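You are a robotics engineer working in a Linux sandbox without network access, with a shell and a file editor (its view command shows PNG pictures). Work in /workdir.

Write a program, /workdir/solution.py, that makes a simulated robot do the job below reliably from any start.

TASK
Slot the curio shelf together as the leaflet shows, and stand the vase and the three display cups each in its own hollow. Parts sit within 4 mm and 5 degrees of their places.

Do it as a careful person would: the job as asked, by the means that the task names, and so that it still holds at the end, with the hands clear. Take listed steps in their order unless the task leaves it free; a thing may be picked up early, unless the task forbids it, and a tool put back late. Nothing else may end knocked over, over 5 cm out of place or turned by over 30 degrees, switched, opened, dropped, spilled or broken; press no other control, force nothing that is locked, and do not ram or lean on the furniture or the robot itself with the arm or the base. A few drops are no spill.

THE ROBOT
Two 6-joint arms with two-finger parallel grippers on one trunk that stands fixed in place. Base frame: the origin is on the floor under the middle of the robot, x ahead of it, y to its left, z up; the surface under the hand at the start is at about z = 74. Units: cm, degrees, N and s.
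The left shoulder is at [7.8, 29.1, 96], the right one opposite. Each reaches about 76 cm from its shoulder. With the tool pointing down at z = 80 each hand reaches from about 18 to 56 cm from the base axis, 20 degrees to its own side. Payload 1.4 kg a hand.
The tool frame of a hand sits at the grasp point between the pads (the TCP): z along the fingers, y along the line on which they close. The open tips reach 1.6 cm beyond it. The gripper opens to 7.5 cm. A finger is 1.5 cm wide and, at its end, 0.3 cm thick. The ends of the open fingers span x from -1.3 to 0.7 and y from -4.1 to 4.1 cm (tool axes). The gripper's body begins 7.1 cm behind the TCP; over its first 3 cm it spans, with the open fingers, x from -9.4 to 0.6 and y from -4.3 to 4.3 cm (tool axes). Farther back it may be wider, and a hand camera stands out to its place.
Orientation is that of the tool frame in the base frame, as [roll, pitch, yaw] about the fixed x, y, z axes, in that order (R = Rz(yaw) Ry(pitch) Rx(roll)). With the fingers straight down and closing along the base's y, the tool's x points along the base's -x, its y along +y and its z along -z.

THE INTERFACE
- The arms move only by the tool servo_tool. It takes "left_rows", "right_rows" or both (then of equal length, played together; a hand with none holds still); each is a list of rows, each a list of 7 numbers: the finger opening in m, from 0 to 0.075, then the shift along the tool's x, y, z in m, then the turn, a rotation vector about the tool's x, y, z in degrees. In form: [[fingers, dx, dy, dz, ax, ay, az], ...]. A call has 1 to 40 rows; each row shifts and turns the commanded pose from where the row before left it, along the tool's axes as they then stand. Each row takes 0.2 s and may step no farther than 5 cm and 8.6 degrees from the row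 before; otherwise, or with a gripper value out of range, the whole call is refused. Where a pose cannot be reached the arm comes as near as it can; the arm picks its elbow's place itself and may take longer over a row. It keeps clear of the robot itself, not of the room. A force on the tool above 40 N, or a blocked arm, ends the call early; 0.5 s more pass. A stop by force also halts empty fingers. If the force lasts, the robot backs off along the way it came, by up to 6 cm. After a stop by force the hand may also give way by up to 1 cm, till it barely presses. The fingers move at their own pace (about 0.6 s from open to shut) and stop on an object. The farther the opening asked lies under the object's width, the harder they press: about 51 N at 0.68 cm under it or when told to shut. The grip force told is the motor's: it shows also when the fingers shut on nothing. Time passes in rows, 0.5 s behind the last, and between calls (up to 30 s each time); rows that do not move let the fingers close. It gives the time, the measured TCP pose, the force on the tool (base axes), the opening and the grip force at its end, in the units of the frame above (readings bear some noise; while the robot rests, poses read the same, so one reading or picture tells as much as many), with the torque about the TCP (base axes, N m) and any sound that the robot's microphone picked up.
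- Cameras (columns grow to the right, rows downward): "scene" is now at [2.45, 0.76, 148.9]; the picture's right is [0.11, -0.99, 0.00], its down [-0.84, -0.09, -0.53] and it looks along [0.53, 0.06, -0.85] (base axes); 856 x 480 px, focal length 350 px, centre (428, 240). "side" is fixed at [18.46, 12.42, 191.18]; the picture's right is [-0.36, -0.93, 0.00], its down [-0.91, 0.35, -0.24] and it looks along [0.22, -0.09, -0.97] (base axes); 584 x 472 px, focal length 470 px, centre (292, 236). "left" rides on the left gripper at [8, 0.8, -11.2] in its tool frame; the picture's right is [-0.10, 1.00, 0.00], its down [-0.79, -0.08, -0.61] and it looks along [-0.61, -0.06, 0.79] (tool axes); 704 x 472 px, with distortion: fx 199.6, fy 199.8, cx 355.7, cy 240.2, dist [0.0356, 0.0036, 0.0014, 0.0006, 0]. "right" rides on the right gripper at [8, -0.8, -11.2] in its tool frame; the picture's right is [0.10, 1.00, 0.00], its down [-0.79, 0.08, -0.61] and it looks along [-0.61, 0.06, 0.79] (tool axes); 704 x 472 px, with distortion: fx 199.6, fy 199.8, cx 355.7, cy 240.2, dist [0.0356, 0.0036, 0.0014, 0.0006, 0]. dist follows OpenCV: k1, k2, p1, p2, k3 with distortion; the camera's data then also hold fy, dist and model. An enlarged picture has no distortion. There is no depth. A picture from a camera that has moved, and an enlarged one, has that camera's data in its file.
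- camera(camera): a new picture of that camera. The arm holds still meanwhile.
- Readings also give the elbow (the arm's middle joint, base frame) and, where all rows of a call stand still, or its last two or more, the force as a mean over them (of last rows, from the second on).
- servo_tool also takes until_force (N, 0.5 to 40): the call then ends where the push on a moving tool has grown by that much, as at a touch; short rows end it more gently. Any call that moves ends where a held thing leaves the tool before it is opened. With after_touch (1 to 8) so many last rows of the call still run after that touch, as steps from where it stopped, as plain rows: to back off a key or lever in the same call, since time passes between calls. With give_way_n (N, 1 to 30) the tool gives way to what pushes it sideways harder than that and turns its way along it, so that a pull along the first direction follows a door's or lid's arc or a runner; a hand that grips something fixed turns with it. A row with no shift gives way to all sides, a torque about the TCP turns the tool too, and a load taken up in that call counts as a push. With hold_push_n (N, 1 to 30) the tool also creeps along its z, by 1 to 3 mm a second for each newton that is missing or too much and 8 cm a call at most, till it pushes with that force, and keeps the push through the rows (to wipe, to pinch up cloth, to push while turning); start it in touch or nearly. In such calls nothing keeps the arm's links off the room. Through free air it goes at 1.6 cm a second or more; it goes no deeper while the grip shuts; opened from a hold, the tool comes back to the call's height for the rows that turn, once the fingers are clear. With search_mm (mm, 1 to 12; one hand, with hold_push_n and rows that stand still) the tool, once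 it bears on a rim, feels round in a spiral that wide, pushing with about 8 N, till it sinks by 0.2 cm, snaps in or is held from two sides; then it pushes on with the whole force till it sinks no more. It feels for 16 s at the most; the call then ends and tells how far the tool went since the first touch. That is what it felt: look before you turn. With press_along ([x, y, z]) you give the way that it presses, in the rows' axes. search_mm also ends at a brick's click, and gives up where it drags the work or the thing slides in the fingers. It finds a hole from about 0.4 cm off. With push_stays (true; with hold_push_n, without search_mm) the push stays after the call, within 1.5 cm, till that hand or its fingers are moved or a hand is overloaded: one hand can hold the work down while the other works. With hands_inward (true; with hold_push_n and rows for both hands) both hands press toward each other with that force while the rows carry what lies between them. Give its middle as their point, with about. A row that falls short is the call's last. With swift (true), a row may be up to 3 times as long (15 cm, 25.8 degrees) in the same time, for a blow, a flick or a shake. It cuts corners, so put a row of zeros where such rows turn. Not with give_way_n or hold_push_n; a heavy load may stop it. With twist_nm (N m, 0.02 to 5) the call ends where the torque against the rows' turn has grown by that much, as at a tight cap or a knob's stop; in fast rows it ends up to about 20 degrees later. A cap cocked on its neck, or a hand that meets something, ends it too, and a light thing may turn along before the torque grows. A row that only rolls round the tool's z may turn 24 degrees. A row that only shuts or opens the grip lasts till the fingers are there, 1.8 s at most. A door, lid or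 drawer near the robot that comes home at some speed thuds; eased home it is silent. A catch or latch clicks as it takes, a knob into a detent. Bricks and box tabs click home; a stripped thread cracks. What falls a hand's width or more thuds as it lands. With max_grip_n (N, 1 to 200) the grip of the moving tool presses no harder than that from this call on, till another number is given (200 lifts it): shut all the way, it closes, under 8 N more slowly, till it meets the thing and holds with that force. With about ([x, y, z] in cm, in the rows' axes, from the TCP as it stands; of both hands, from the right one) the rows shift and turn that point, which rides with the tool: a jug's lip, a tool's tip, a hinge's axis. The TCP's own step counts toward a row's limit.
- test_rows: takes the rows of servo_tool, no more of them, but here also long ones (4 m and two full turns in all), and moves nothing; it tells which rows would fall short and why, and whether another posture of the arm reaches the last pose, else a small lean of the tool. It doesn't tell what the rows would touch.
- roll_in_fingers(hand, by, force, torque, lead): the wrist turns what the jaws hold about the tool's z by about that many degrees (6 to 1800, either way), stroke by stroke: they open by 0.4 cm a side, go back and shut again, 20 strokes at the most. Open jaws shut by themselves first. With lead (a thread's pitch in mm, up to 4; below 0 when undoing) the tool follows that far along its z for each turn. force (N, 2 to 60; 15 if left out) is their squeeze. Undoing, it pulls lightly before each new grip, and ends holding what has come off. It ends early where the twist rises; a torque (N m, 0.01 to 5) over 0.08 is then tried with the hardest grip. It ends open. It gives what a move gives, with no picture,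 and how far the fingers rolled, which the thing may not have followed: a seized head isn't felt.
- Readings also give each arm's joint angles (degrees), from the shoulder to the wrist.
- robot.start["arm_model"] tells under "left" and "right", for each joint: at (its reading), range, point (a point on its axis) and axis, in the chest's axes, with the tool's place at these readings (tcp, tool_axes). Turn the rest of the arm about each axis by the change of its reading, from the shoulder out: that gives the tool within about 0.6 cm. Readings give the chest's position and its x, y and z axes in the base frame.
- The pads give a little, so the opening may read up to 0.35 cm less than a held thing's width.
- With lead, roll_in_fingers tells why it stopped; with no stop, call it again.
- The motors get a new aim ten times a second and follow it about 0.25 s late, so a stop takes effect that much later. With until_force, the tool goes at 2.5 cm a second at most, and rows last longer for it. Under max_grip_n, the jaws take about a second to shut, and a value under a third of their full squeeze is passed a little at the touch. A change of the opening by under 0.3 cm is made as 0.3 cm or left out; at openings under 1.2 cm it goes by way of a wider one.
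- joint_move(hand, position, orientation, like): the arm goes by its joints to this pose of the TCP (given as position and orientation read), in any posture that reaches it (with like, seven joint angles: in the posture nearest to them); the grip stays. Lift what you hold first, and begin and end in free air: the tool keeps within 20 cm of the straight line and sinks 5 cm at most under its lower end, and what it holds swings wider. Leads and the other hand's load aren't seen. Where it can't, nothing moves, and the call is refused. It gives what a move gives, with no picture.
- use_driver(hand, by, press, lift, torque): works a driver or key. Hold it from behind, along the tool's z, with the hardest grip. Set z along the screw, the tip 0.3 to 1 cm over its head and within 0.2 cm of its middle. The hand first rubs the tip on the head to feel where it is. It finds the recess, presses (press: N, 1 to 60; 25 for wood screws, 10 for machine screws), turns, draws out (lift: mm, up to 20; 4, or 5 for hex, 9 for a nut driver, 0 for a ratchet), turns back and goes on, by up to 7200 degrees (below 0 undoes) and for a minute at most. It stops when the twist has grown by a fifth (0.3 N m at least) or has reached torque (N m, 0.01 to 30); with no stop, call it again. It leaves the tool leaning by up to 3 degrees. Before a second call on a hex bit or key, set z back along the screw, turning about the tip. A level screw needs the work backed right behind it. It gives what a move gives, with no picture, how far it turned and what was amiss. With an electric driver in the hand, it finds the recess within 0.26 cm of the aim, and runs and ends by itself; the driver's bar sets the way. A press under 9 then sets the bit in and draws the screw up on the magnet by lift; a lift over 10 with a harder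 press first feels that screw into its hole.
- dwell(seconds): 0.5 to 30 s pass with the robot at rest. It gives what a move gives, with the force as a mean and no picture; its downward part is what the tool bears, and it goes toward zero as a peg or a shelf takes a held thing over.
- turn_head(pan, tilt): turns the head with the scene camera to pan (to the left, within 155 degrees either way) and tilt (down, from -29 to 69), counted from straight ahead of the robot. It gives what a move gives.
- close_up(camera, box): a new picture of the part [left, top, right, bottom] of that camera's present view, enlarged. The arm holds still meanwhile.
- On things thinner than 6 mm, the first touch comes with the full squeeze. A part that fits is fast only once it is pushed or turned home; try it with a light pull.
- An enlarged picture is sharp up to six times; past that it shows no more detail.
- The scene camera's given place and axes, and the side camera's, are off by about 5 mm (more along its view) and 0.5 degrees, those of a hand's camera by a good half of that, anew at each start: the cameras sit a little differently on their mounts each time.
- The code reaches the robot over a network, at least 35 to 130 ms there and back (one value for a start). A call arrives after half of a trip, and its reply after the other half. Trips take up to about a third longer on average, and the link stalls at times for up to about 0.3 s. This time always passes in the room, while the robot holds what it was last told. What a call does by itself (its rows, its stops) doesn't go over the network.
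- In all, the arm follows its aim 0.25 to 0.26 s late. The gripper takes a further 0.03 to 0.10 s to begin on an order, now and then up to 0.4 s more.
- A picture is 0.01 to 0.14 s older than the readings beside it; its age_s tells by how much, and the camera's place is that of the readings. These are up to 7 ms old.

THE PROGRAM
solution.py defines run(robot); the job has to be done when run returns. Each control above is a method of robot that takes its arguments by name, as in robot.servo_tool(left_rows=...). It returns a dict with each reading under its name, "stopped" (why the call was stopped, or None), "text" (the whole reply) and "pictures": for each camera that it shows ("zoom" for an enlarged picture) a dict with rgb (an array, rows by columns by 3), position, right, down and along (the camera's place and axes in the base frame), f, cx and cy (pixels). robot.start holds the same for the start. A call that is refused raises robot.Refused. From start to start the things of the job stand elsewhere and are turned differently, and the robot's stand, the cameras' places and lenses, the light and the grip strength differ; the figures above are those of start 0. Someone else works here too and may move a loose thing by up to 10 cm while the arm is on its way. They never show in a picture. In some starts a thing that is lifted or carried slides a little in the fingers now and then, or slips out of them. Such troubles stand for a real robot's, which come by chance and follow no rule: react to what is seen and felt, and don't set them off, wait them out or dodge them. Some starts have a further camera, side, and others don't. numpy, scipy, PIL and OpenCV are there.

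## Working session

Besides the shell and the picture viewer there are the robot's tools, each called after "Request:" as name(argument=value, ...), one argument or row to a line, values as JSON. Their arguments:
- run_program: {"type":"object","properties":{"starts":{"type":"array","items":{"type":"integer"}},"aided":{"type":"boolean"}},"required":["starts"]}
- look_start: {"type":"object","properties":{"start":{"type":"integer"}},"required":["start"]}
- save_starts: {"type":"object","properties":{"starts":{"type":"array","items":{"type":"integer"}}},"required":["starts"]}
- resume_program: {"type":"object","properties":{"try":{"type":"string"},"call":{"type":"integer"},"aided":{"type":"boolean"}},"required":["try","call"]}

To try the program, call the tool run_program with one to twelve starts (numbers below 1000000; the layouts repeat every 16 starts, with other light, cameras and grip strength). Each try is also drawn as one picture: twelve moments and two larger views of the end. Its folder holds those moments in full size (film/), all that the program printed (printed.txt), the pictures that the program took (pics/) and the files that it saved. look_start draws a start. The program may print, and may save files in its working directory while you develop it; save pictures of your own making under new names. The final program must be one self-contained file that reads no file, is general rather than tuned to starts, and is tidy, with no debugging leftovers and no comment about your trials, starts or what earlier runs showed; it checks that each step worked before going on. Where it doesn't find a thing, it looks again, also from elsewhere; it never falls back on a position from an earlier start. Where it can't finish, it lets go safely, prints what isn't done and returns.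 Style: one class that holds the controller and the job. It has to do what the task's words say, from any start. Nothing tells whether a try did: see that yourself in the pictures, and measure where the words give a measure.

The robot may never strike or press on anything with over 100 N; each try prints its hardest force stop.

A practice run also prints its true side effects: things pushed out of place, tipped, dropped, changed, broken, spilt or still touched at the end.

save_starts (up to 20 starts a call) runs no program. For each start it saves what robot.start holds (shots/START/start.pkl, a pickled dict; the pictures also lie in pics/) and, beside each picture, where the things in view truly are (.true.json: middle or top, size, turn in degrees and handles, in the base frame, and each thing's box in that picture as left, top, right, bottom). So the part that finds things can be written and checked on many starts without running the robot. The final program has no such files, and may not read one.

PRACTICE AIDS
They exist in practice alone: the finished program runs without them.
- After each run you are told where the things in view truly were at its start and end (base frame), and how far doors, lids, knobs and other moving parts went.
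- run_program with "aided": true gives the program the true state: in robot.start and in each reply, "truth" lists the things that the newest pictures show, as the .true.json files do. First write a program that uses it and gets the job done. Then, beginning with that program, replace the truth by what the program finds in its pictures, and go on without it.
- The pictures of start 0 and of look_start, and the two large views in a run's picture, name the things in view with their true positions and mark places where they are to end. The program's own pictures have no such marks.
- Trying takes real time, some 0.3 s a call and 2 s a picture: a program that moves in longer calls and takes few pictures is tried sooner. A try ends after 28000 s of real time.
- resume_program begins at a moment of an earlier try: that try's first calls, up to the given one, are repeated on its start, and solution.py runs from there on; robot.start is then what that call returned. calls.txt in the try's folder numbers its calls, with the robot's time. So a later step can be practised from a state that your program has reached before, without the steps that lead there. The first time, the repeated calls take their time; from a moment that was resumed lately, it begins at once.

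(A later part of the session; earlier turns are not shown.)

```bash
cd /workdir; cat src/e_world.py
```

```text
# ---------------------------------------------------------------------------- the job

# How far a thing may be from where the model has it, as covariances of its twist.
RESTING = spread((0.1, 0.1, 0), (0, 0, 0.3))
NUDGED = spread((0.5, 0.5, 0), (0, 0, 3))
SHIFTED = spread((1, 1, 0), (0, 0, 4))
STILL = spread((0.05, 0.05, 0), (0, 0, 0.1))
LYING = spread((0.25, 0.25, 0), (0, 0, 0.8))
SEATED = spread((0.05, 0.05, 0.03), 0.4)
UNSEATED = spread(0.4, 3)
TIPPED = spread(0.5, (8, 8, 4))
ASKEW = spread((0.8, 0.8, 0.15), (5, 5, 0))
HELD = spread((0.2, 0.15, 0.2), (0.7, 1.5, 0.7))
PINCHED = spread((0.02, 0.05, 0.02), (0.4, 1.5, 0.4))
SLIPPERY = spread((0.2, 0, 0.2), 0)
SWUNG = spread((0.02, 0.25, 0.02), (1, 5, 1))
DANGLING = spread((0.2, 0.05, 0.2), (4, 30, 4))
SLID = spread((0.6, 0.1, 0.6), (0.5, 6, 0.5))
HEAD_PLAY = spread(0.15, 0.12)
HAND_PLAY = spread(0.2, 0.4)
# What lies between the readings and the true hand: the joints' offsets, their sag under
# load, the arm's place on the chest, and a twist that holds near the present pose only.
BIAS_DOUBT = block_diag(np.diag(np.square([0.7, 1.2, 1.5, 2.5, 2, 2, 0, 0.01, 0.015, 0.04, 0.04, 0,
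                                           0.6, 0.6, 0.6])), HAND_PLAY)

# The share of a part's edges that a picture has to show for the part to count as found.
FOUND = 0.5
# One board can pass for another, so those that are clearly seen claim their places first.
SEARCH_ORDER = ([("leaflet", FOUND), ("plinth", FOUND)] + list(product(BOARDS, [0.7]))
                + list(product(BOARDS + ["rack"] + VESSELS + UPRIGHTS, [FOUND])))
WORK_AREA = np.array(list(product((17, 88), (-48, 62), (TABLE,))), float)
TABLE_GRID = np.stack(np.meshgrid(np.arange(12, 96.0), np.arange(-50, 70.0), TABLE,
                                  indexing="ij"), -1)[:, :, 0]
# The joint angles from which a hand's camera looks over the table.
VANTAGES = np.array([(10, 10, 68, 82, 90, -35), (45, -20, 100, 82, 90, 0),
                     (10, -20, 100, 82, 90, 35.0)])

MOST_TRIES = 7
HAND_OVER_COST = 2.0
LEAST_MEETING_COST = 1.5
# A part that costs more than this to bring is first put down near the handy spot.
DETOUR_COST = 12.0
HANDY = np.array([38, 0])
# Where a hand passes as it works: so far up, so far back along its fingers, and by how much
# the arm may fall short of that.
TAKING_LOW = [(0, 0, 0.8), (0, 2.5, 0.8), (0, 5.5, 1.5), (2, 0, 1.5), (4, 0, 2.5)]
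TAKING = TAKING_LOW + [(0, 7.5, 2.5)]
LEAVING = [(0.4, 0, 0), (0.4, 2.5, 0.5), (0.4, 5, 1.5)]
SETTING_DOWN = LEAVING + [(1, 0, 0), (3, 0, 1.2), (5, 0, 2.5)]
SLOTTING = LEAVING + [(2, 0, 0), (4, 0, 1), (6, 0, 2.5)]
# A part is aimed a little toward the robot, since one that lands on a rim skids away from it.
FIRST_LEAD = np.array([-0.1, 0])


class CurioShelfJob:
    """Keeps a model of the table in step with the cameras and builds the shelf in it.

    The model is a tree of named frames: the parts, the hands and the cameras, each with its
    `local` pose in its `parent`. `built` holds the part of each finished step, `strays` the last
    known pose of each part that got away, and `at_work` the arms that aren't parked, the latest
    first. What doesn't go as planned raises a RuntimeError, from which `work` recovers."""

    def __init__(self, robot):
        self.robot = robot
        self.reading = robot.start
        self.rng = np.random.default_rng(0)
        self.chest = frame(np.transpose(self.reading["chest axes"]), self.reading["chest position"])
        self.local, self.parent = {}, {}
        self.lenses = {side: make_view(f"{side} camera", robot.start["pictures"][side])
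                       for side in SIDES}
        self.arms = {side: self.new_arm(side) for side in SIDES}
        for side in SIDES:
            self.update_hand(side)
            self.put(f"{side} camera", CAMERA_MOUNTS[side], side)
        self.at_work = list(SIDES)
        self.room = [block((-100, -200, 0), (200, 200, TABLE))]
        self.bare = None
        self.scene_doubt = spread((0.5, 0.5, 1), 0.5)
        self.built = {}
        self.strays = {}
        self.misses, self.lead = 0, FIRST_LEAD

    # ------------------------------------------------------------------ the model

    def put(self, name, local, parent=None):
        self.local[name], self.parent[name] = local, parent

    def chain(self, name):
        return [name] + self.chain(self.parent[name]) if name else []

    def pose(self, name):
        return self.pose(self.parent[name]) @ self.local[name] if name else SAME

    def pivot(self, name):
        """The frame in which a frame's twists are told: its origin with its parent's axes."""
        return self.pose(self.parent[name]) @ shift(*self.local[name][:3, 3])

    def attach(self, name, parent):
        self.put(name, inv(self.pose(parent)) @ self.pose(name), parent)

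    def forget(self, name):
        for other in self.family(name):
            del self.local[other], self.parent[other]

    def parts(self):
        return [name for name in self.local if name in SHAPES]

    def family(self, name):
        """The part and all that stands in it or on it."""
        return [other for other in self.parts() if name in self.chain(other)]

    def points(self, name):
        """Points that span a part where it is."""
        return carry(self.pose(name), SHAPES[name].cloud)

    def cargo(self, side):
        """Points of what a hand holds, in its frame."""
        return np.vstack([NO_POINTS] + [carry(self.local[name], SHAPES[name].cloud)
                                        for name in self.family(side)])

    def solids(self, without=()):
        return [s for name in self.parts() if name not in without
                for s in placed(self.pose(name), SHAPES[name].solids)]

    def arm_solids(self, side, with_camera=True):
        hand = hand_solids(self.reading[f"{side}_width"]) + CAMERA_SOLIDS * with_camera
        links = self.links(side)
        return (placed(self.pose(side), hand) + placed(links[1], LINK_SOLIDS)
                + placed(links[3], WRIST_SOLIDS)
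                + placed(links[2] @ turn(Y, -ELBOW_BEND), LINK_SOLIDS))

    def obstacles(self, side, without):
        """All that can stand in an arm's way but the other arm; the table comes first."""
        return self.room + placed(self.stand(side), BODY_SPACE) + self.solids(without)

    def blinds(self, camera, without=()):
        """All that can stand in this camera's way."""
        return self.solids(without) + placed(self.chest, CHEST_SOLIDS) + [
            s for side in SIDES for s in self.arm_solids(side, self.parent[camera] != side)]

    # ------------------------------------------------------------------ fitting to pictures

    def visible_edges(self, view, names):
        """For each part, well spaced points and directions of the edges that the view shows."""
        camera, found = self.pose(view.camera), {}
        for name in names:
            relative = inv(camera) @ self.pose(name)
            points, directions = outline(SHAPES[name], inv(relative)[:3, 3], view.f)
            seen = carry(relative, points)
            spots = pixels(view, seen)
            within = ((spots > 4) & (spots < view.size - 5)).all(1)
            framed = np.flatnonzero(within & (seen[:, 2] > 2))
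            kept = framed[np.unique((spots[framed] // 5) @ [1, 4096], return_index=True)[1]]
            found[name] = points[kept], directions[kept]
        world = [carry(self.pose(name), found[name][0]) for name in names]
        behind = hidden(camera[:3, 3], np.vstack([NO_POINTS, *world]), self.blinds(view.camera))
        masks = np.split(~behind, np.cumsum([len(points) for points in world]))
        return {name: (found[name][0][m], found[name][1][m])
                for name, m in zip(names, masks) if m.sum() > 2}

    def moves(self, name, part, view):
        """1 if moving the frame `name` moves the part in the view, -1 if it moves the camera."""
        return (name in self.chain(part)) - (name in self.chain(view.camera))

    def subjects(self, view, names):
        """The parts that these frames move in the view; the leaflet is no landmark."""
        return [part for part in self.parts() if any(self.moves(name, part, view) for name in names)
                and (part != "leaflet" or part in names)]

    def match_edges(self, views, names, reach):
        """Where the pictures have edges near those of the parts that these frames move."""
        matches = []
        for view in views:
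            edges = self.visible_edges(view, self.subjects(view, names))
            for part, (points, directions) in edges.items():
                relative = inv(self.pose(view.camera)) @ self.pose(part)
                spots, normals = image_normals(view, relative, points, directions)
                offsets, weights = edge_candidates(view, spots, normals, reach)
                matches.append((view, part, points, norm(directions, axis=1), normals,
                                dot(spots, normals)[:, None] + offsets, weights))
        return matches

    def fit(self, views, priors, reaches=(6, 3, 2)):
        """Moves the frames in `priors`, as far as their covariances allow, till the model's
        edges lie on the pictured ones. Gives each part's count of met and of expected edge
        points, and each frame's remaining covariance."""
        names, start = list(priors), dict(self.local)
        slots = {name: slice(6 * k, 6 * k + 6) for k, name in enumerate(names)}
        firmness = block_diag(*[inv(priors[name]) for name in names])
        for reach in reaches:
            matches = self.match_edges(views, names, reach)
            for scale in np.maximum(reach * np.array([0.6, 0.45, 0.35]), 0.8):
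                drift = np.concatenate([offset(start[n], self.local[n]) for n in names])
                normal, pull, hits = firmness.copy(), -firmness @ drift, {}
                for view, part, points, shares, normals, places, weights in matches:
                    camera, world = self.pose(view.camera), carry(self.pose(part), points)
                    seen = carry(inv(camera), world)
                    misses = places - dot(pixels(view, seen), normals)[:, None]
                    met = ((weights > 0.15) & (np.abs(misses) < 1.3)).any(1)
                    hits[part] = hits.get(part, 0) + np.array([shares[met].sum(), shares.sum()])
                    weights = weights / (1 + (misses / scale) ** 2) ** 2 / (2 * scale) ** 2
                    miss = np.take_along_axis(misses, weights.argmax(1)[:, None], 1)[:, 0]
                    slope = rotate(camera, view.f / seen[:, 2:] * np.c_[
                        normals, -dot(normals, seen[:, :2]) / seen[:, 2]])
                    columns, rows = [], []
                    for name in filter(lambda n: self.moves(n, part, view), names):
                        back = inv(self.pivot(name))
                        push = self.moves(name, part, view) * rotate(back, slope)
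                        rows += [push, np.cross(carry(back, world), push)]
                        columns += range(slots[name].start, slots[name].stop)
                    rows = np.hstack(rows)
                    weighted = rows.T * shares * weights.max(1)
                    normal[np.ix_(columns, columns)] += weighted @ rows
                    pull[columns] += weighted @ miss
                for name, step in zip(names, np.linalg.solve(normal, pull).reshape(-1, 6)):
                    self.local[name] = nudged(self.local[name], step)
        covariance = inv(normal)
        return SimpleNamespace(hits=hits, covariance={
            name: covariance[slot, slot] for name, slot in slots.items()})

    @staticmethod
    def agreement(result, names=None):
        """The share of the expected edge points that a fit has met."""
        met, expected = sum((h for n, h in result.hits.items() if names is None or n in names),
                            np.zeros(2))
        return met / (expected + 10)

    def best_fit(self, views, priors, name, starts):
        """Fits from each of these local poses of one frame and keeps the outcome that meets
        the most of what the frame moves."""
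        before, outcomes = dict(self.local), []
        judged = self.subjects(views[0], [name])
        for start in starts:
            self.local = {**before, name: start}
            result = self.fit(views, priors)
            outcomes.append((self.agreement(result, judged), self.local, result))
        _, self.local, result = max(outcomes, key=lambda outcome: outcome[0])
        return result

    def guesses(self, view, name, covariance, count=2):
        """Local poses of a frame, within the covariance, at which the view's edges fit well.
        A held part is turned about the grip, all else about its own origin."""
        edges = self.visible_edges(view, self.subjects(view, [name]))
        if not edges:
            return []
        centre = SAME if self.parent[name] in SIDES else shift(*self.local[name][:3, 3])
        pivot = self.pose(self.parent[name]) @ centre
        relative = {p: inv(pivot) @ self.pose(p) for p in edges}
        points = np.vstack([carry(relative[p], e[0]) for p, e in edges.items()])
        directions = np.vstack([rotate(relative[p], e[1]) for p, e in edges.items()])
        some = self.rng.permutation(len(points))[:200]
        motions = edge_search(view, inv(self.pose(view.camera)) @ pivot,
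                              points[some], directions[some], covariance, self.rng)[:count]
        motions = inv(motions) if name in self.chain(view.camera) else motions
        return list(centre @ motions @ inv(centre) @ self.local[name])

    def refit(self, views, priors, name, result, doubt, lead):
        """Searches for a part within this doubt, and moves it if that beats a fit by `lead`."""
        before = self.local
        starts = [start for view in views for start in self.guesses(view, name, doubt)]
        found = self.best_fit(views, priors, name, starts) if starts else result
        if self.agreement(found, [name]) > self.agreement(result, [name]) + lead:
            return found
        self.local = before
        return result

    # ------------------------------------------------------------------ finding things

    def zoom(self, camera, box):
        reply = self.robot.close_up(camera=camera, box=[float(v) for v in box])
        return reply["pictures"]["zoom"]

    def picture(self, camera, points, most):
        """A new view from a camera, enlarged up to `most` times around these points."""
        lens = self.lenses[camera]
        spots = np.clip(self.spots(lens, points), 0, lens.size)
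        low, high = spots.min(0), spots.max(0)
        span = lens.size * np.clip(1.25 * ((high - low) / lens.size).max(), 1 / most, 1)
        corner = np.clip((low + high - span) / 2, 0, lens.size - span)
        return make_view(lens.camera, self.zoom(camera, [*corner, *(corner + span)]))

    def panorama(self):
        """The work area, put together from four enlarged pictures of the head's camera."""
< truncated lines 284-297 >
...e_view("scene", {"rgb": rgb, "f": focal, "cx": centre[0], "cy": centre[1]})

    def spots(self, view, points):
        """The pixels at which a view shows these points."""
        return pixels(view, carry(inv(self.pose(view.camera)), points))

    def table_tints(self, view):
        """The view's tints, measured against those of the bare table."""
        tint, ground = tints(view.rgb), TABLE_GRID[18:50, 35:90].reshape(-1, 3)
        spots = self.spots(view, ground)
        bare = ((spots > 0) & (spots < view.size)).all(1) & ~hidden(
            self.pose(view.camera)[:3, 3], ground, self.blinds(view.camera))
        samples = lookup(tint, spots[bare] if bare.any() else spots)
        return tint - np.median(samples[samples[:, 2] >= np.median(samples[:, 2])], 0)

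    def map_table(self, view, tint):
        """Finds the wall at the table's left edge, and the spots where the top is bare."""
        across = np.arange(30, 70, 0.25)
        strip = np.stack(np.broadcast_arrays(np.arange(30, 80.0)[:, None], across, TABLE), -1)
        lightness = np.median(lookup(tint, self.spots(view, strip))[..., 2], axis=0)
        wall = across[np.argmax(lightness[:-4] - lightness[4:]) + 2] + 0.5
        self.room[1:] = [block((-100, wall, 0), (200, wall + 50, 200))]
        bare = likeness(lookup(tint, self.spots(view, TABLE_GRID)), "table") > 0.15
        self.bare = np.uint8(bare & (TABLE_GRID[..., 1] < wall))

    def covered(self, view, without):
        """The view's pixels that known things or the robot fill."""
        camera = self.pose(view.camera)
        grid = np.stack(np.meshgrid(*[np.arange(3, n, 6) for n in view.size]), -1)
        far = 200 * np.dstack([(grid - view.centre) / view.f, np.ones(grid.shape[:2])])
        mask = hidden(camera[:3, 3], carry(camera, far.reshape(-1, 3)),
                      self.blinds(view.camera, without))
        return cv2.resize(np.uint8(mask.reshape(grid.shape[:2])), view.size) > 0

    def colour_candidates(self, name, view, tint):
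        """The resting poses on the table at which the view best has the part's colour."""
        shape, own = SHAPES[name], self.family(name)
        covered = self.covered(view, own)
        like = likeness(tint, shape.colour) + 0.5 * (name == "rack") * likeness(tint, "red wood")
        like[covered] = 0
        like[[0, -1]] = like[:, [0, -1]] = 0
        nearby = cv2.dilate(like, np.ones((21, 21)))
        like[covered] = 0.25
        found, apart, others = [], max(2.5, 0.6 * shape.half[1]), self.solids(own) + self.room[1:]
        for rest, yaws in rests(name):
            ground = TABLE_GRID.reshape(-1, 3)
            ground = ground[lookup(nearby, self.spots(view, ground + rest[:3, 3])) > 0.3]
            ground = ground[clearance(ground + rest[:3, 3], others, 3) > 2]
            poses = np.concatenate([shift(*ground.T) @ (turn(Z, yaw) @ rest) for yaw in yaws])
            scores = np.concatenate([
                lookup(like, self.spots(view, carry(some, shape.inside))).mean(1)
                - 0.7 * lookup(like, self.spots(view, carry(some, shape.outside))).mean(1)
                for some in np.split(poses, len(yaws))])
            for _ in range(5 if name in BOARDS else 3):
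                if len(scores) and scores.max() > 0.12:
                    found.append((scores.max(), poses[scores.argmax()]))
                    scores[norm(poses[:, :3, 3] - found[-1][1][:3, 3], axis=1) < apart] = 0
        return [pose for score, pose in found if score > 0.5 * max(s for s, _ in found)]

    def grounded(self, name, poses):
        """These poses of a part, raised or lowered till it touches the table, rack or plinth."""
        points = carry(poses, SHAPES[name].cloud)
        raised = clearance(points * [1, 1, 0] + (TABLE + 1) * Z, self.solids(GRIPS), 1) < 0
        return shift(z=(TABLE + 2.2 * raised - points[..., 2]).max(-1)) @ poses

    def tumbled_candidates(self, name, view, tint, last):
        """Poses near the last one, however turned, at which a part fills a patch of its colour."""
        shape, scale = SHAPES[name], np.repeat([3, 0.8], 3)
        gain = np.minimum(3 * likeness(tint, shape.colour), 1) - 0.5
        gain[self.covered(view, [name, "rack", "plinth"])] = 0
        points = self.rng.uniform(-shape.half, shape.half, (80, 3))
        points = points[clearance(points, shape.solids) < 0]
        ray = unit((last - self.pose(view.camera))[:3, 3])

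        def score(trials, _):
            poses = self.grounded(name, twist(trials * scale))
            area = np.abs(ray @ poses[..., :3, :3]) @ (1 / shape.half)
            return area * lookup(gain, self.spots(view, carry(poses, points))).mean(-1)

        trials = self.rng.normal(np.r_[last[:3, 3], 0, 0, 0], np.repeat([7, 2], 3), (20000, 6))
        return list(self.grounded(name, twist(evolve(trials / scale, score, self.rng) * scale)))

    def search(self, view, name, poses, covariance):
        """Fits a loose part from around these poses, either way round; gives the agreement.
        The plinth is found first, and so it also places the head's camera."""
        starts, priors = [], {name: NUDGED}
        if name == "plinth" and view.camera == "scene":
            priors["scene"] = self.scene_doubt
        for pose, turned in product(poses, [SAME, HALF_TURN] if name in ONE_WAY else [SAME]):
            self.put(name, pose @ turned)
            starts += self.guesses(view, name, covariance)
        if not starts:
            return 0
        return self.agreement(self.best_fit([view], priors, name, starts), self.family(name))

    def find(self, name, view, tint, least):
        """Looks for a part on the table and adds it to the model if it agrees that well."""
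        poses = self.colour_candidates(name, view, tint)
        if self.search(view, name, poses, SHIFTED) < least and poses:
            self.forget(name)

    def find_rack(self, view, tint):
        """Finds the rack with its uprights, of which the tall one may be in any seat."""
        def fill(tall_seat):
            for k, name in enumerate(UPRIGHTS, 1 + tall_seat):
                self.put(name, rack_seats(name)[k % len(UPRIGHTS)], "rack")
            return self.agreement(self.fit([view], {"rack": RESTING}, (3,)))

        poses = self.colour_candidates("rack", view, tint)
        if poses:
            self.put("rack", poses[0])
            fill(0)
            self.search(view, "rack", [p @ turn(Z, a) for p in poses for a in (0, 90)], SHIFTED)
            if fill(max(range(len(UPRIGHTS)), key=fill)) < FOUND:
                self.forget("rack")

    def open_steps(self):
        return [step for step in range(len(STEPS)) if step not in self.built]

    def ready_steps(self):
        """The open steps whose parts have something to rest on."""
        return [step for step in self.open_steps() if set(STEPS[step][3]) <= set(self.built)]

    def seats_for(self, name):
        """The empty seats in which a part could be: the step if it is one, base and pose."""
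        seats = [(step, "plinth", seat(step)) for step in self.ready_steps()
                 if name in parts_for(step) and "plinth" in self.local]
        if name in UPRIGHTS and "rack" in self.local:
            standing = [self.local[other][:2, 3] for other in self.family("rack")
                        if other not in ("rack", name)]
            seats += [(None, "rack", pose) for pose in rack_seats(name)
                      if all(norm(pose[:2, 3] - other) > 2 for other in standing)]
        return seats

    def find_stray(self, name, view, tint):
        """Looks for a lost part in the seats, on the table, and wherever it may have fallen."""
        outcomes = []

        def keep(step, bonus):
            share = self.agreement(self.fit([view], {name: self.prior(name)}))
            outcomes.append((share + bonus, step, self.local[name], self.parent[name]))

        last = self.strays.pop(name)
        seats = self.seats_for(name)
        for step, base, pose in seats:
            self.put(name, pose, base)
            keep(step, 0.05)
        poses = self.colour_candidates(name, view, tint)
        if self.search(view, name, poses, SHIFTED):
            keep(None, 0.05)
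        self.strays[name], starts = last, []
        seated = [self.pose(base) @ pose for _, base, pose in seats]
        for pose in [last] + seated + self.tumbled_candidates(name, view, tint, last):
            self.put(name, pose)
            starts += self.guesses(view, name, levered(TIPPED, (pose[2, 3] - TABLE - 1) * Z))
        self.best_fit([view], {name: UNSEATED}, name, starts or [last])
        if all(norm(offset(pose, self.pose(name))[:3]) > 0.45 for pose in seated):
            keep(None, -0.05)
        share, step, local, parent = max(outcomes, key=lambda outcome: outcome[0])
        self.put(name, local, parent)
        if share < FOUND + 0.05:
            self.forget(name)
        elif step is not None:
            self.built[step] = name
            del self.strays[name]

    def find_missing(self, view, tint):
        """Adds to the model whatever it lacks and the view shows."""
        for name, least in SEARCH_ORDER:
            if name in self.local:
                continue
            if name in self.strays:
                self.find_stray(name, view, tint)
            elif name == "rack":
                self.find_rack(view, tint)
            elif name not in UPRIGHTS:
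                self.find(name, view, tint, least)

    def loose(self):
        """The parts that lie or stand by themselves."""
        return [name for name in self.parts() if self.parent[name] is None]

    def belied(self, result, *names):
        """Whether the pictures should show enough of these parts, and don't."""
        met, expected = sum((h for n, h in result.hits.items() if n in names), np.zeros(2))
        return expected > 20 and met < 0.4 * expected

    def lose(self, name):
        """Drops a part and all on it from the model, keeping in mind where each was last."""
        self.strays.update({n: self.pose(n) for n in self.family(name) if n in GRIPS})
        self.forget(name)
        self.built = {step: part for step, part in self.built.items() if part in self.local}

    def follow_moved(self, view, tint):
        """Finds anew the things on the table that were moved, and drops what has gone."""
        def check():
            priors = {name: self.prior(name) for name in self.parts()}
            return self.fit([view], {"scene": HEAD_PLAY, **priors})

        result = check()
        for name in self.loose():
            before, share = dict(self.local), self.agreement(result, self.family(name))
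            if share < 0.65 and name not in self.strays:
                turns = range(0, 360, 90) if name == "rack" else [0]
                poses = [pose @ turn(Z, angle) for pose in self.colour_candidates(name, view, tint)
                         for angle in turns] + [self.local[name]]
                if self.search(view, name, poses, SHIFTED) < max(share + 0.15, FOUND):
                    self.local = before
        result = check()
        bearing = [self.built[k] for step in self.built for k in STEPS[step][3]]
        for name in self.parts():
            if name in GRIPS and name not in bearing and self.parent[name] not in SIDES:
                built = name in self.built.values()
                if self.unseated(view, tint, name) if built else self.belied(result, name):
                    self.lose(name)

    def unseated(self, view, tint, name):
        """Whether a view shows a built part clearly off its seat, or gone."""
        before = dict(self.local)
        result = seated = self.fit([view], {name: SEATED})
        if self.agreement(seated) < 0.45:
            result = self.refit([view], {name: ASKEW / 9}, name, seated, ASKEW, 0)
        after, self.local = self.local, before
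        if norm(offset(before[name], after[name])[:2]) > 0.55:
            gain = self.agreement(result) - self.agreement(seated)
            return gain > 0.15 or self.belied(result, name)
        samples = lookup(tint, self.spots(view, carry(self.pose(name), SHAPES[name].inside)))
        coloured = name in VESSELS and likeness(samples, SHAPES[name].colour).mean() > 0.25
        return self.belied(result, name) and not coloured

    def turn_round(self, views, name):
        """Turns a board end for end in the model if the views agree clearly better with that."""
        pose, shares = self.local[name], []
        for start in (pose, pose @ HALF_TURN):
            self.local[name] = start
            shares.append(self.agreement(self.fit(views, {name: self.prior(name)})))
        if shares[1] < max(shares[0], FOUND) + 0.08:
            self.local[name] = pose

    def turn_over(self, view, name):
        """Turns a board over in the model if a view shows its hollow where the model has none,
        or none where the model has it."""
        pose, (x, radius) = self.local[name], SHAPES[name].hollow
        rise = unit(carry(inv(self.pose(name)), self.pose(view.camera)[:3, 3]))[0, 2]
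        self.local[name] = pose if rise > 0 else pose @ FLIP
        met = [weight.max() > 0.15
               for _, part, points, *_, weights in self.match_edges([view], [name], 2)
               for point, weight in zip(points, weights)
               if part == name and np.isclose(norm(point[:2] - [x, 0]), radius)]
        clear = abs(rise) > 0.35 and len(met) >= 15
        wrong = clear and (np.mean(met) < 0.3 if rise > 0 else np.mean(met) > 0.6)
        self.local[name] = pose @ FLIP if wrong else pose

    def reorient(self, views, name):
        """Puts right which way round and up the model has a board; tells whether that changed."""
        before = self.local[name]
        if name in ONE_WAY:
            self.turn_round(views, name)
        for view in views:
            self.turn_over(view, name)
        return not np.allclose(before, self.local[name])

    def survey(self, view):
        """Brings the model in line with a view from the head, and places that camera better."""
        tint = self.table_tints(view)
        self.map_table(view, tint)
        known = set(self.parts())
        if known:
            self.follow_moved(view, tint)
        for _ in range(2):
            self.find_missing(view, tint)
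            lying = [name for name in self.loose() if name not in self.strays]
            priors = {"scene": self.scene_doubt, **dict.fromkeys(lying, NUDGED)}
            result = self.fit([view], priors, (4, 2, 2))
            for name in [name for name in lying if name not in known]:
                if name in ONE_WAY or self.agreement(result, self.family(name)) < 0.7:
                    self.search(view, name, [self.local[name]], SHIFTED)
        for name in self.loose():
            if name in BOARDS:
                self.reorient([view], name)
        self.scene_doubt = result.covariance["scene"]
        self.map_table(view, tint)
```

```bash
cd /workdir; cat src/f_arms.py src/g_plan.py
```

```text
    # ------------------------------------------------------------------ the arms

    def new_arm(self, side):
        """An arm's state: its readings, the readings aimed at, the angles commanded for that and
        the way in which each joint last turned; its grip; the poses at which it had setbacks;
        and what the pictures have told of its biases."""
        joints = np.delete(self.reading[f"{side}_joint angles"], 2)
        return SimpleNamespace(sign=SIDES[side], joints=joints, aim=joints, command=joints,
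                               way=np.zeros(6), run_up=np.zeros(6), opening=WIDE_OPEN, grip=None,
                               snags=[], bias=np.zeros(len(BIAS_DOUBT)), doubt=BIAS_DOUBT.copy())

    @staticmethod
    def joint_errors(side, joints, bias):
        """By how much the joints truly stand off these readings."""
        frames = arm_frames(SIDES[side], joints)
        centre = carry(frames[..., -1, :, :], HAND_CENTRE[None])[..., 0, :]
        levers = jacobian(SIDES[side], frames, centre)[..., 2] / DEGREE
        return bias[..., :6] + bias[..., 6:12] * levers

    def hand_model(self, side, joints, bias):
        """Where the hand truly is at these readings."""
        angles = joints + self.joint_errors(side, joints, bias)
        tool = arm_frames(SIDES[side], angles)[..., -1, :, :]
        trim = np.broadcast_to(bias[..., 15:], tool.shape[:-2] + (6,))
        return nudged(shift(*bias[..., 12:15].T) @ self.chest @ tool, trim)

    def update_hand(self, side):
        self.put(side, self.hand_model(side, self.arms[side].joints, self.arms[side].bias))

    def hand_doubt(self, side):
        """The covariance of the hand's pose, and how that pose hangs on the arm's biases."""
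        arm, step = self.arms[side], 1e-4
        varied = self.hand_model(side, arm.joints, arm.bias + step * np.eye(len(arm.bias)))
        slopes = offset(self.hand_model(side, arm.joints, arm.bias), varied).T / step
        return slopes @ arm.doubt @ slopes.T, slopes

    def learn_hand(self, side, covariance):
        """Takes the hand's pose, as just fitted to pictures, into the arm's biases."""
        arm, (expected, slopes) = self.arms[side], self.hand_doubt(side)
        gain = arm.doubt @ slopes.T @ inv(expected)
        arm.bias += gain @ offset(self.hand_model(side, arm.joints, arm.bias), self.pose(side))
        arm.bias[15:] += offset(self.hand_model(side, arm.joints, arm.bias), self.pose(side))
        arm.doubt -= gain @ (expected - covariance) @ gain.T
        arm.doubt[15:, 15:] += HAND_PLAY / 6

    def stand(self, side):
        """The frame from which the arm truly works."""
        return shift(*self.arms[side].bias[12:15]) @ self.chest

    def links(self, side):
        """The frames behind the arm's joints, as they stand."""
        arm = self.arms[side]
        return self.stand(side) @ arm_frames(arm.sign, arm.joints + arm.bias[:6])

    def true_joints(self, side, hands):
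        """The true joint angles for these poses of the hand, and the reach left over."""
        bias = self.arms[side].bias
        return arm_joints(SIDES[side], inv(self.stand(side)) @ nudged(hands, -bias[15:]),
                          LEAST_BEND + max(bias[2], 0))

    def joints_for(self, side, hands):
        """The readings at which the hand is truly at these poses, or as near as it gets."""
        joints = wanted = self.true_joints(side, hands)[0]
        for _ in range(2):
            joints = wanted - self.joint_errors(side, joints, self.arms[side].bias)
        return np.clip(joints, LOWEST + 2, HIGHEST - 2)

    def note(self, reply):
        """Takes the readings of a reply into the model."""
        self.reading = reply
        for side, arm in self.arms.items():
            arm.joints = np.delete(reply[f"{side}_joint angles"], 2)
            self.update_hand(side)

    def send(self, side, aims, rest, friction=1, **options):
        """Leads an arm through these readings, commanding ahead of them by the joints' friction.
        Tells why it stopped short, if it did."""
        arm = self.arms[side]
        commands = [arm.command]
        if side not in self.at_work:
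            self.at_work.insert(0, side)
        for aim in aims:
            way = friction * np.clip(arm.way + (aim - arm.aim) / 0.1, -1, 1)
            command = commands[-1] + aim - arm.aim + FRICTION * (way - arm.way)
            command = np.clip(command, *COMMAND_RANGE)
            step = offset(*arm_frames(arm.sign, np.array([commands[-1], command]))[:, -1])
            parts = 1 + int(max(norm(step[:3]) / 4.5, norm(step[3:]) / (8 * DEGREE)))
            commands += list(np.linspace(commands[-1], command, parts + 1)[1:])
            arm.aim, arm.way, arm.command = aim, way, command
        tools = arm_frames(arm.sign, np.array(commands + commands[-1:] * rest))[:, -1]
        steps = untwist(inv(tools[:-1]) @ tools[1:]).round(9)
        rows = np.c_[np.full(len(steps), arm.opening), steps] / np.repeat([100, DEGREE], [4, 3])
        for end in range((len(rows) - 1) % 40 + 1, len(rows) + 1, 40):
            self.note(self.robot.servo_tool(**{f"{side}_rows": rows[max(end - 40, 0):end].tolist()},
                                            **options))
            if self.reading["stopped"] or "out of reach" in self.reading["text"]:
                arm.aim, arm.command, arm.way = arm.joints, arm.joints, np.zeros(6)
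                return self.reading["stopped"] or "out of reach"
        return None

    def play(self, side, aims, rest=3, trust=0.0, **options):
        """Moves an arm through these readings; if it meets something, it goes back a little.

        This share of what the readings lag at the end is allowed for from then on."""
        arm = self.arms[side]
        trail = np.vstack([arm.aim, *aims])
        reason = self.send(side, aims, rest, **options)
        if not reason:
            arm.aim = arm.aim + trust * (arm.joints - arm.aim)
            return
        trail = trail[norm(trail - arm.joints, axis=1).argmin()::-1]
        if len(trail) > 1 and (self.holds(side) or not self.family(side)):
            places = arm_frames(arm.sign, trail)[:, -1, :3, 3]
            near = np.cumsum(norm(np.diff(places, axis=0), axis=1)) < 5
            self.send(side, paced(arm.sign, [arm.aim, *trail[1:2 + near.sum()]], 1), 2)
        raise RuntimeError(f"the {side} arm stopped: {reason}")

    def set_fingers(self, side, opening, **options):
        """Opens or shuts the fingers, a second time if a stop comes in between."""
        self.arms[side].opening = opening
        if self.send(side, [], 2, **options):
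            self.play(side, [], 2, **options)

    def holds(self, side):
        return abs(self.reading[f"{side}_width"] - self.arms[side].grip.width) < 0.7

    def follow(self, side, motions):
        """The readings that move the hand from where it is aimed, the first motion being none."""
        arm = self.arms[side]
        line = self.joints_for(side, motions @ self.hand_model(side, arm.aim, arm.bias))
        return line + arm.aim - line[0]

    def glide(self, side, way, speed=0.7, trust=1.0):
        """Shifts the hand in a straight line."""
        line = self.follow(side, shift(*np.outer(way, np.linspace(0, 1, 5))))
        self.play(side, paced(SIDES[side], line, speed), trust=trust)

    def slopes(self, side, point):
        """The twist of a point that the hand carries for one degree of each joint."""
        return jacobian(SIDES[side], self.links(side), point)

    def sink(self, side, point, depth):
        """Lowers a point without turning any joint back, which friction would make inexact."""
        arm, leeway = self.arms[side], np.r_[0.03, 0.03, 0.1, np.radians([0.5, 0.5, 0.25])]
        slopes = self.slopes(side, point) / leeway
        turns, _ = nnls(slopes.T * arm.way, np.r_[-depth * Z, 0, 0, 0] / leeway)
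        self.play(side, paced(arm.sign, [arm.aim, arm.aim + turns * arm.way], 0.4))

    def joint_turns(self, side, point, twists, reluctance=CALM_ELBOW):
        """The joints' turns for small twists about a point; reluctant joints do less of them."""
        leeway = np.r_[0.1, 0.1, 0.06, np.radians([1, 1, 0.5])]
        slopes = self.slopes(side, point) / leeway
        return twists / leeway @ slopes.T @ inv(slopes @ slopes.T + np.diag(reluctance))

    def bear_down(self, side, turns, point, force):
        """Plays small turns of the joints while a force down on a point grows, then relaxes."""
        arm, time = self.arms[side], np.linspace(0, 1, len(turns))[:, None]
        give = -self.slopes(side, point)[:, 2] / DEGREE / STIFFNESS
        give *= min(force, 8 / np.abs(give).max())
        lag = np.minimum(4 * time, 1) * (arm.joints - arm.aim)
        self.play(side, arm.aim + turns + lag + time * give)
        self.play(side, paced(arm.sign, [arm.aim, arm.joints], 2), trust=1, friction=0)

    def run_up(self, side, goal, before):
        """Readings near `before` from which every joint has some way to turn to the goal.

        They are chosen so that the fingertips and the load swing least. A joint keeps its side
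        if it can, so that a second approach takes out what friction left of the first."""
        arm = self.arms[side]
        sides = np.array(list(product((1, -1), repeat=6)))
        options = goal + sides * np.maximum(np.abs(before - goal), RUN_UP)
        points = np.vstack([FINGERTIP * Z, self.cargo(side)])
        places = carry(arm_frames(arm.sign, np.vstack([before, options]))[:, -1], points)
        swing = norm((places[1:] - places[0]) * [1, 1, 0.6], axis=-1).max(1)
        best = np.argmin(swing + 0.3 * (sides != arm.run_up).any(1)
                         + 2 * np.clip(sides * (goal - before) / RUN_UP, 0, 1).sum(1))
        arm.run_up = sides[best]
        return options[best]

    def move(self, side, hand, way):
        """Brings the hand to rest at a pose, heading this way."""
        arm = self.arms[side]
        far = np.abs(self.joints_for(side, hand) - arm.aim).max() > 12
        if far:
            arm.run_up = np.zeros(6)
            arm.bias[15:] = arm.doubt[15:] = arm.doubt[:, 15:] = 0
            arm.doubt[15:, 15:] = HAND_PLAY
        goal, before = self.joints_for(side, shift(*np.outer(way, [0, -2.5])) @ hand)
        before = self.run_up(side, goal, before)
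        corners = self.path(side, before) if far else [arm.aim, before]
        run_in = before + (1 - np.linspace(1, 0, 9)[:, None] ** 2) * (goal - before)
        self.play(side, np.vstack([paced(arm.sign, corners, 2.8), run_in]),
                  trust=1 if far else 0.75)

    def travel(self, side, joints):
        self.play(side, paced(SIDES[side], self.path(side, joints), 3), trust=1)

    def park(self, side):
        """Lifts an arm out of the way and out of the head's view."""
        if side in self.at_work:
            self.travel(side, PARKED)
            self.at_work.remove(side)

    # ------------------------------------------------------------------ planning

    def arm_balls(self, side, joints, opening):
        """The centres of balls that fill the hand, the forearm and the wrist, at true angles."""
        frames = self.stand(side) @ arm_frames(SIDES[side], joints)
        elbow, forearm_end = (frames[..., k, None, :3, 3] for k in (2, 3))
        return np.concatenate([carry(frames[..., -1, :, :], hand_balls(opening)),
                               elbow + np.linspace(0, 1, 5)[:, None] * (forearm_end - elbow),
                               carry(frames[..., 3, :, :], WRIST_BALLS)], -2)

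    def strain(self, side, hands, slack=0):
        """The joint angles for hand poses, and a cost that grows toward the arm's limits."""
        joints, spare = self.true_joints(side, hands)
        margin = np.minimum(joints - LOWEST, HIGHEST - joints).min(-1)
        cost = (np.exp((9 - np.maximum(margin, 9)) / 6) + 3 * np.exp(-np.maximum(spare, 0) / 2)
                + np.maximum(-spare, 0))
        return joints, np.where((margin > 9) & (spare + slack > 0.2), cost, np.inf)

    def awkwardness(self, side, parts, holds, obstacles, stations):
        """For each part pose and grip, the cost of working there; endless where the arm can't."""
        hands = parts[:, None] @ [g.pose for g in holds]
        up, back, slack = np.transpose(stations)
        joints, costs = self.strain(side, shift(z=up) @ hands[:, :, None] @ shift(z=-back), slack)
        costs = costs.max(-1)
        apart = [offset(snag, hands) / np.repeat([15, 15 * DEGREE], 3)
                 for snag in self.arms[side].snags]
        costs += 1.5 * sum(np.exp(-dot(step, step)) for step in apart) ** 2
        reached = np.nonzero(np.isfinite(costs))
        openings = np.array([[g.opening] for g in holds])[reached[1]]
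        balls = self.arm_balls(side, joints[reached], openings)
        gaps = clearance(balls, obstacles, 7.5) - ARM_RADII
        crowding = (np.maximum(1 - gaps.min(1) / ARM_MARGINS, 0) ** 2).sum(1)
        costs[reached] += np.where((gaps / ARM_MARGINS).min((1, 2)) > 0.15, crowding, np.inf)
        return costs

    def taking_costs(self, name, holds, extra=(), without=(), stretch=0):
        """For each hand, the cost of taking a part where it lies by each of these grips; also
        with extra solids about, without some other parts, or with so much more reach."""
        stations, costs = np.add(TAKING_LOW if name in BOARDS else TAKING, stretch * Z), {}
        for side in SIDES:
            obstacles = self.obstacles(side, [name, *without]) + list(extra)
            reaching = self.awkwardness(side, self.pose(name)[None], holds, obstacles, stations)[0]
            costs[side] = reaching + [g.cost for g in holds]
        return costs

    def easiest(self, name, holds, **changes):
        """The hand and the grip among these that get at a part best, if any does."""
        costs = self.taking_costs(name, holds, **changes)
        side = min(SIDES, key=lambda side: costs[side].min())
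        return (side, holds[costs[side].argmin()]) if np.isfinite(costs[side].min()) else None

    def gets_blocked(self, name, solids):
        """Whether these solids, once there, would keep the hands from a part."""
        return self.easiest(name, GRIPS[name]) and not self.easiest(name, GRIPS[name], extra=solids)

    def blocker(self, name):
        """A part that the hands can take, and without which they would get at this one."""
        return next((other for other in self.waiting(GRIPS)
                     if self.easiest(name, GRIPS[name], without=[other])
                     and self.easiest(other, GRIPS[other])), None)

    def headroom(self, side, name, grip):
        """From how high over its way a hand can take a first look at a part that it is to take."""
        part, obstacles = self.pose(name)[None], self.obstacles(side, [name])
        for up in [] if self.parent[name] in SIDES else [5, 2.5]:
            stations = [(up, 4.5, 3), (up, 7.5, 4)]
            if np.isfinite(self.awkwardness(side, part, [grip], obstacles, stations)):
                return up
        return 0

    def placing_costs(self, side, name, poses, holds, slotted):
        """For each of these poses of a part and each grip, the cost of putting it there."""
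        return self.awkwardness(side, poses, holds, self.obstacles(side, [name]),
                                SLOTTING if slotted and name not in VESSELS else SETTING_DOWN)

    def present_grip(self, name):
        """The grip in which a hand holds a part, as last seen. A vessel is let lean a little
        where that keeps the hand's camera higher than its foot."""
        pose, foot = inv(self.local[name]), shift(*feet(name)[0])
        if name in VESSELS:
            camera = carry(inv(foot) @ pose, BALL_CENTRES[-1])[0, 2] - BALL_RADII[-1, 0]
            pose = foot @ turn(pose[:3, 1], np.clip(4.4 * (1 - camera), 0, 10)) @ inv(foot) @ pose
        return regripped(self.arms[self.parent[name]].grip, pose)

    def watching_pose(self, side, name):
        """Where a free hand best sees the other one's part, across that one's line of sight."""
        spot = shift(*carry(self.pose(name), feet(name)).mean(0))
        obstacles = padded(self.obstacles(side, ()) + self.arm_solids(OTHER[side]), 4)
        costs = self.awkwardness(side, spot[None], WATCHES, obstacles, [(0, 0, 0), (0, 3, 0)])[0]
        points, blinds = self.points(name), self.blinds(f"{side} camera", [name])
        sight = unit((spot - self.pose(f"{OTHER[side]} camera"))[:3, 3])
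        for k in np.flatnonzero(np.isfinite(costs)):
            eye = (WATCHES[k].pose @ CAMERA_MOUNTS[side])[:3, 3]
            costs[k] += (4 * (unit(eye) @ sight) ** 2 + norm(eye) / 25
                         + 4 * hidden(spot[:3, 3] + eye, points, blinds).mean())
        return spot @ WATCHES[costs.argmin()].pose if np.isfinite(costs.min()) else None

    def rest_options(self, name, shunned):
        """Sets of poses in which a held part can be put aside, the best first: their base, the
        poses, and a cost for crowding. As a last resort it is set down the way it hangs."""
        if name in UPRIGHTS and "rack" in self.local and "rack" not in shunned:
            seats = np.array([pose for _, base, pose in self.seats_for(name) if base == "rack"])
            poses = self.pose("rack") @ seats.reshape(-1, 1, 4, 4) @ symmetries(name)
            yield "rack", poses.reshape(-1, 4, 4), 0
        cloud, obstacles = SHAPES[name].cloud, self.obstacles(self.parent[name], [name])
        room = cv2.distanceTransform(self.bare, cv2.DIST_L2, 3)
        ground = TABLE_GRID[::2, ::2][room[::2, ::2] > 2.5]
        ground = ground[np.argsort(norm(ground[:, :2] - HANDY, axis=1))[:400]]
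        spots = (shift(*ground.T)[:, None] @ turn(Z, np.arange(0, 360, 15))).reshape(-1, 4, 4)
        hanging = turn(Y, 180) @ self.local[name]
        for rest in safe_rests(name) + [shift(z=-carry(hanging, cloud)[:, 2].min()) @ hanging]:
            poses = spots @ rest
            points = carry(poses, cloud)
            gaps = np.minimum(lookup(room, (points - TABLE_GRID[0, 0])[..., 1::-1]),
                              clearance(points, obstacles[1:], 4)).min(1)
            yield None, poses[gaps > 1.2], (4 - gaps[gaps > 1.2]) ** 2 / 3

    def free_spot(self, name, shunned):
        """Where a hand best puts its part aside, well away from the shunned parts: the rack or
        the table, and the pose there."""
        side, grip = self.parent[name], self.present_grip(name)
        for base, poses, crowding in self.rest_options(name, shunned):
            for other in shunned:
                crowding += np.maximum(20 - norm((poses - self.pose(other))[:, :2, 3], axis=1), 0)
            costs = (self.placing_costs(side, name, poses, [grip], base)[:, 0]
                     + norm(poses[:, :2, 3] - HANDY, axis=1) / 15 + crowding)
            spots = []
            while len(spots) < 10 and np.isfinite(costs).any():
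                best = poses[costs.argmin()]
                spots.append((costs.min() + 2 * min(self.onward_cost(name, best), 20), best))
                apart, angle = norm(offset(best, poses).reshape(-1, 2, 3), axis=2).T
                costs[apart < 7 if name in VESSELS else angle < 0.4] = np.inf
            if spots:
                return base, inv(self.pose(base)) @ min(spots, key=lambda spot: spot[0])[1]
        raise RuntimeError(f"there is no free spot for the {name}")

    def onward_cost(self, name, pose):
        """The cost of bringing a held part to its place, once it has been put down here."""
        steps = [step for step in self.open_steps() if name in parts_for(step)]
        if not steps or "plinth" not in self.local:
            return 0
        held = self.local[name], self.parent[name]
        self.put(name, pose)
        cost = self.plan(name, self.pose("plinth") @ seat(steps[0])).cost
        self.put(name, *held)
        return cost

    def meeting(self, name, side, given, taken):
        """The cheapest pose of a part at which it can pass from this hand to the other."""
        count, rng = 1200, np.random.default_rng(1)
        turns = rng.normal(0, 1.6, (count, 3))
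        parts = twist(np.c_[rng.uniform((28, -14, 88), (42, 14, 108), (count, 3)), turns])
        arms = (side, given), (OTHER[side], taken)
        ways = [self.strain(s, parts[:, None] @ g.pose @ shift(z=[0, -7])) for s, g in arms]
        costs = sum(cost.max(1) + ((joints[:, 0, 4:] - [90, 0]) ** 2).sum(1) / 130 ** 2
                    for joints, cost in ways) + (parts[:, 2, 3] - 88) / 25
        best = np.argsort(costs)[:40]
        ours, theirs = [self.arm_balls(s, joints[best], g.opening)
                        for (s, g), (joints, _) in zip(arms, ways)]
        obstacles = self.obstacles(side, [name])
        gaps = [clearance(balls, obstacles, 10) for balls in (ours, theirs)]
        gaps += [norm(a[:, 0, -7:, None] - b[:, 0, None], axis=-1) - ARM_RADII[-1]
                 for a, b in ((ours, theirs), (theirs, ours))]
        gap = (np.hstack(gaps) - ARM_RADII).min((1, 2))
        costs = costs[best] + np.where(gap > 2.5, np.maximum(1 - gap / 6, 0) * 2, np.inf)
        return costs.min(), parts[best[costs.argmin()]]

    def plan(self, name, target):
        """The best way to bring a part to its target: the hand and grip that take it or hold
        it, and for a hand-over the other hand's grip and the pose at which they meet."""
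        holds, holder = GRIPS[name], self.parent[name]
        if holder in SIDES:
            firsts, taking = [self.present_grip(name)], {holder: np.zeros(1)}
        else:
            firsts, taking = holds, self.taking_costs(name, holds)
        plans, ends = [], target @ symmetries(name)

        def placing(side, candidates):
            return self.placing_costs(side, name, ends, candidates, True).min(0)

        def promising(cost):
            return cost + HAND_OVER_COST + LEAST_MEETING_COST < min(plan.cost for plan in plans)

        for side, costs in taking.items():
            costs = costs + placing(side, firsts)
            plans.append(SimpleNamespace(cost=costs.min(), side=side, grip=firsts[costs.argmin()],
                                         next_grip=None))
        for side, costs in taking.items():
            if not promising(costs.min()):
                continue
            some = np.argsort(costs)[:min(40, np.isfinite(costs).sum())]
            onward = [g.cost for g in holds] + placing(OTHER[side], holds)
            pairs = costs[some, None] + clashes([firsts[k] for k in some], holds) + onward
            for i, k in zip(*np.unravel_index(np.argsort(pairs, None)[:150], pairs.shape)):
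                if promising(pairs[i, k]):
                    cost, where = self.meeting(name, side, firsts[some[i]], holds[k])
                    plans.append(SimpleNamespace(
                        cost=pairs[i, k] + HAND_OVER_COST + cost, side=side, grip=firsts[some[i]],
                        next_grip=holds[k], meeting=where))
        return min(plans, key=lambda plan: plan.cost)

    def waypoints(self, side, joints):
        """Joint angles above and behind these, by which an arm can come or go."""
        arm = self.arms[side]
        upward = (PARKED - joints) * [0, 1, 1, 1, 0, 0]
        raised = joints + np.outer([0, 0.12, 0.25, 0.5, 1], upward)
        tool = self.hand_model(side, joints, arm.bias)
        shifts = np.array([(0, 0, 6), (0, 0, 13), (0, 0, 22), (-8, 0, 3), (-15, 0, 7),
                           (0, 9 * arm.sign, 5), -10 * tool[:3, 2]])
        moved, costs = self.strain(side, shift(*shifts.T) @ tool)
        return np.vstack([raised, moved[np.isfinite(costs)] - arm.bias[:6]])

    def path(self, side, goal):
        """Corners, in joint angles, of a short way to the goal that keeps well clear of things."""
        arm, cargo = self.arms[side], self.cargo(side)
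        obstacles = self.obstacles(side, self.family(side)) + self.arm_solids(OTHER[side])

        def cost(starts, ends):
            joints = np.linspace(*np.broadcast_arrays(starts, ends), 20, axis=-2)
            tools = self.hand_model(side, joints, arm.bias)
            balls = self.arm_balls(side, joints + arm.bias[:6], self.reading[f"{side}_width"])
            gaps = np.minimum((clearance(balls, obstacles, 9) - ARM_RADII).min(-1),
                              clearance(carry(tools, cargo), obstacles, 5).min(-1, initial=5))
            length = norm((ends - starts) * [1, 1, 0.7, 0.5, 0.4, 0.3], axis=-1)
            crowding = (np.maximum(4.5 - gaps, 0) ** 4).mean(-1) / 3
            return length * (1 + crowding) + 500 * (gaps < 0).sum(-1)

        firsts, lasts = self.waypoints(side, arm.aim), self.waypoints(side, goal)
        total = cost(arm.aim, firsts)[:, None] + cost(lasts, goal) + cost(firsts[:, None], lasts)
        first, last = np.unravel_index(total.argmin(), total.shape)
        return [arm.aim, firsts[first], lasts[last], goal]
```

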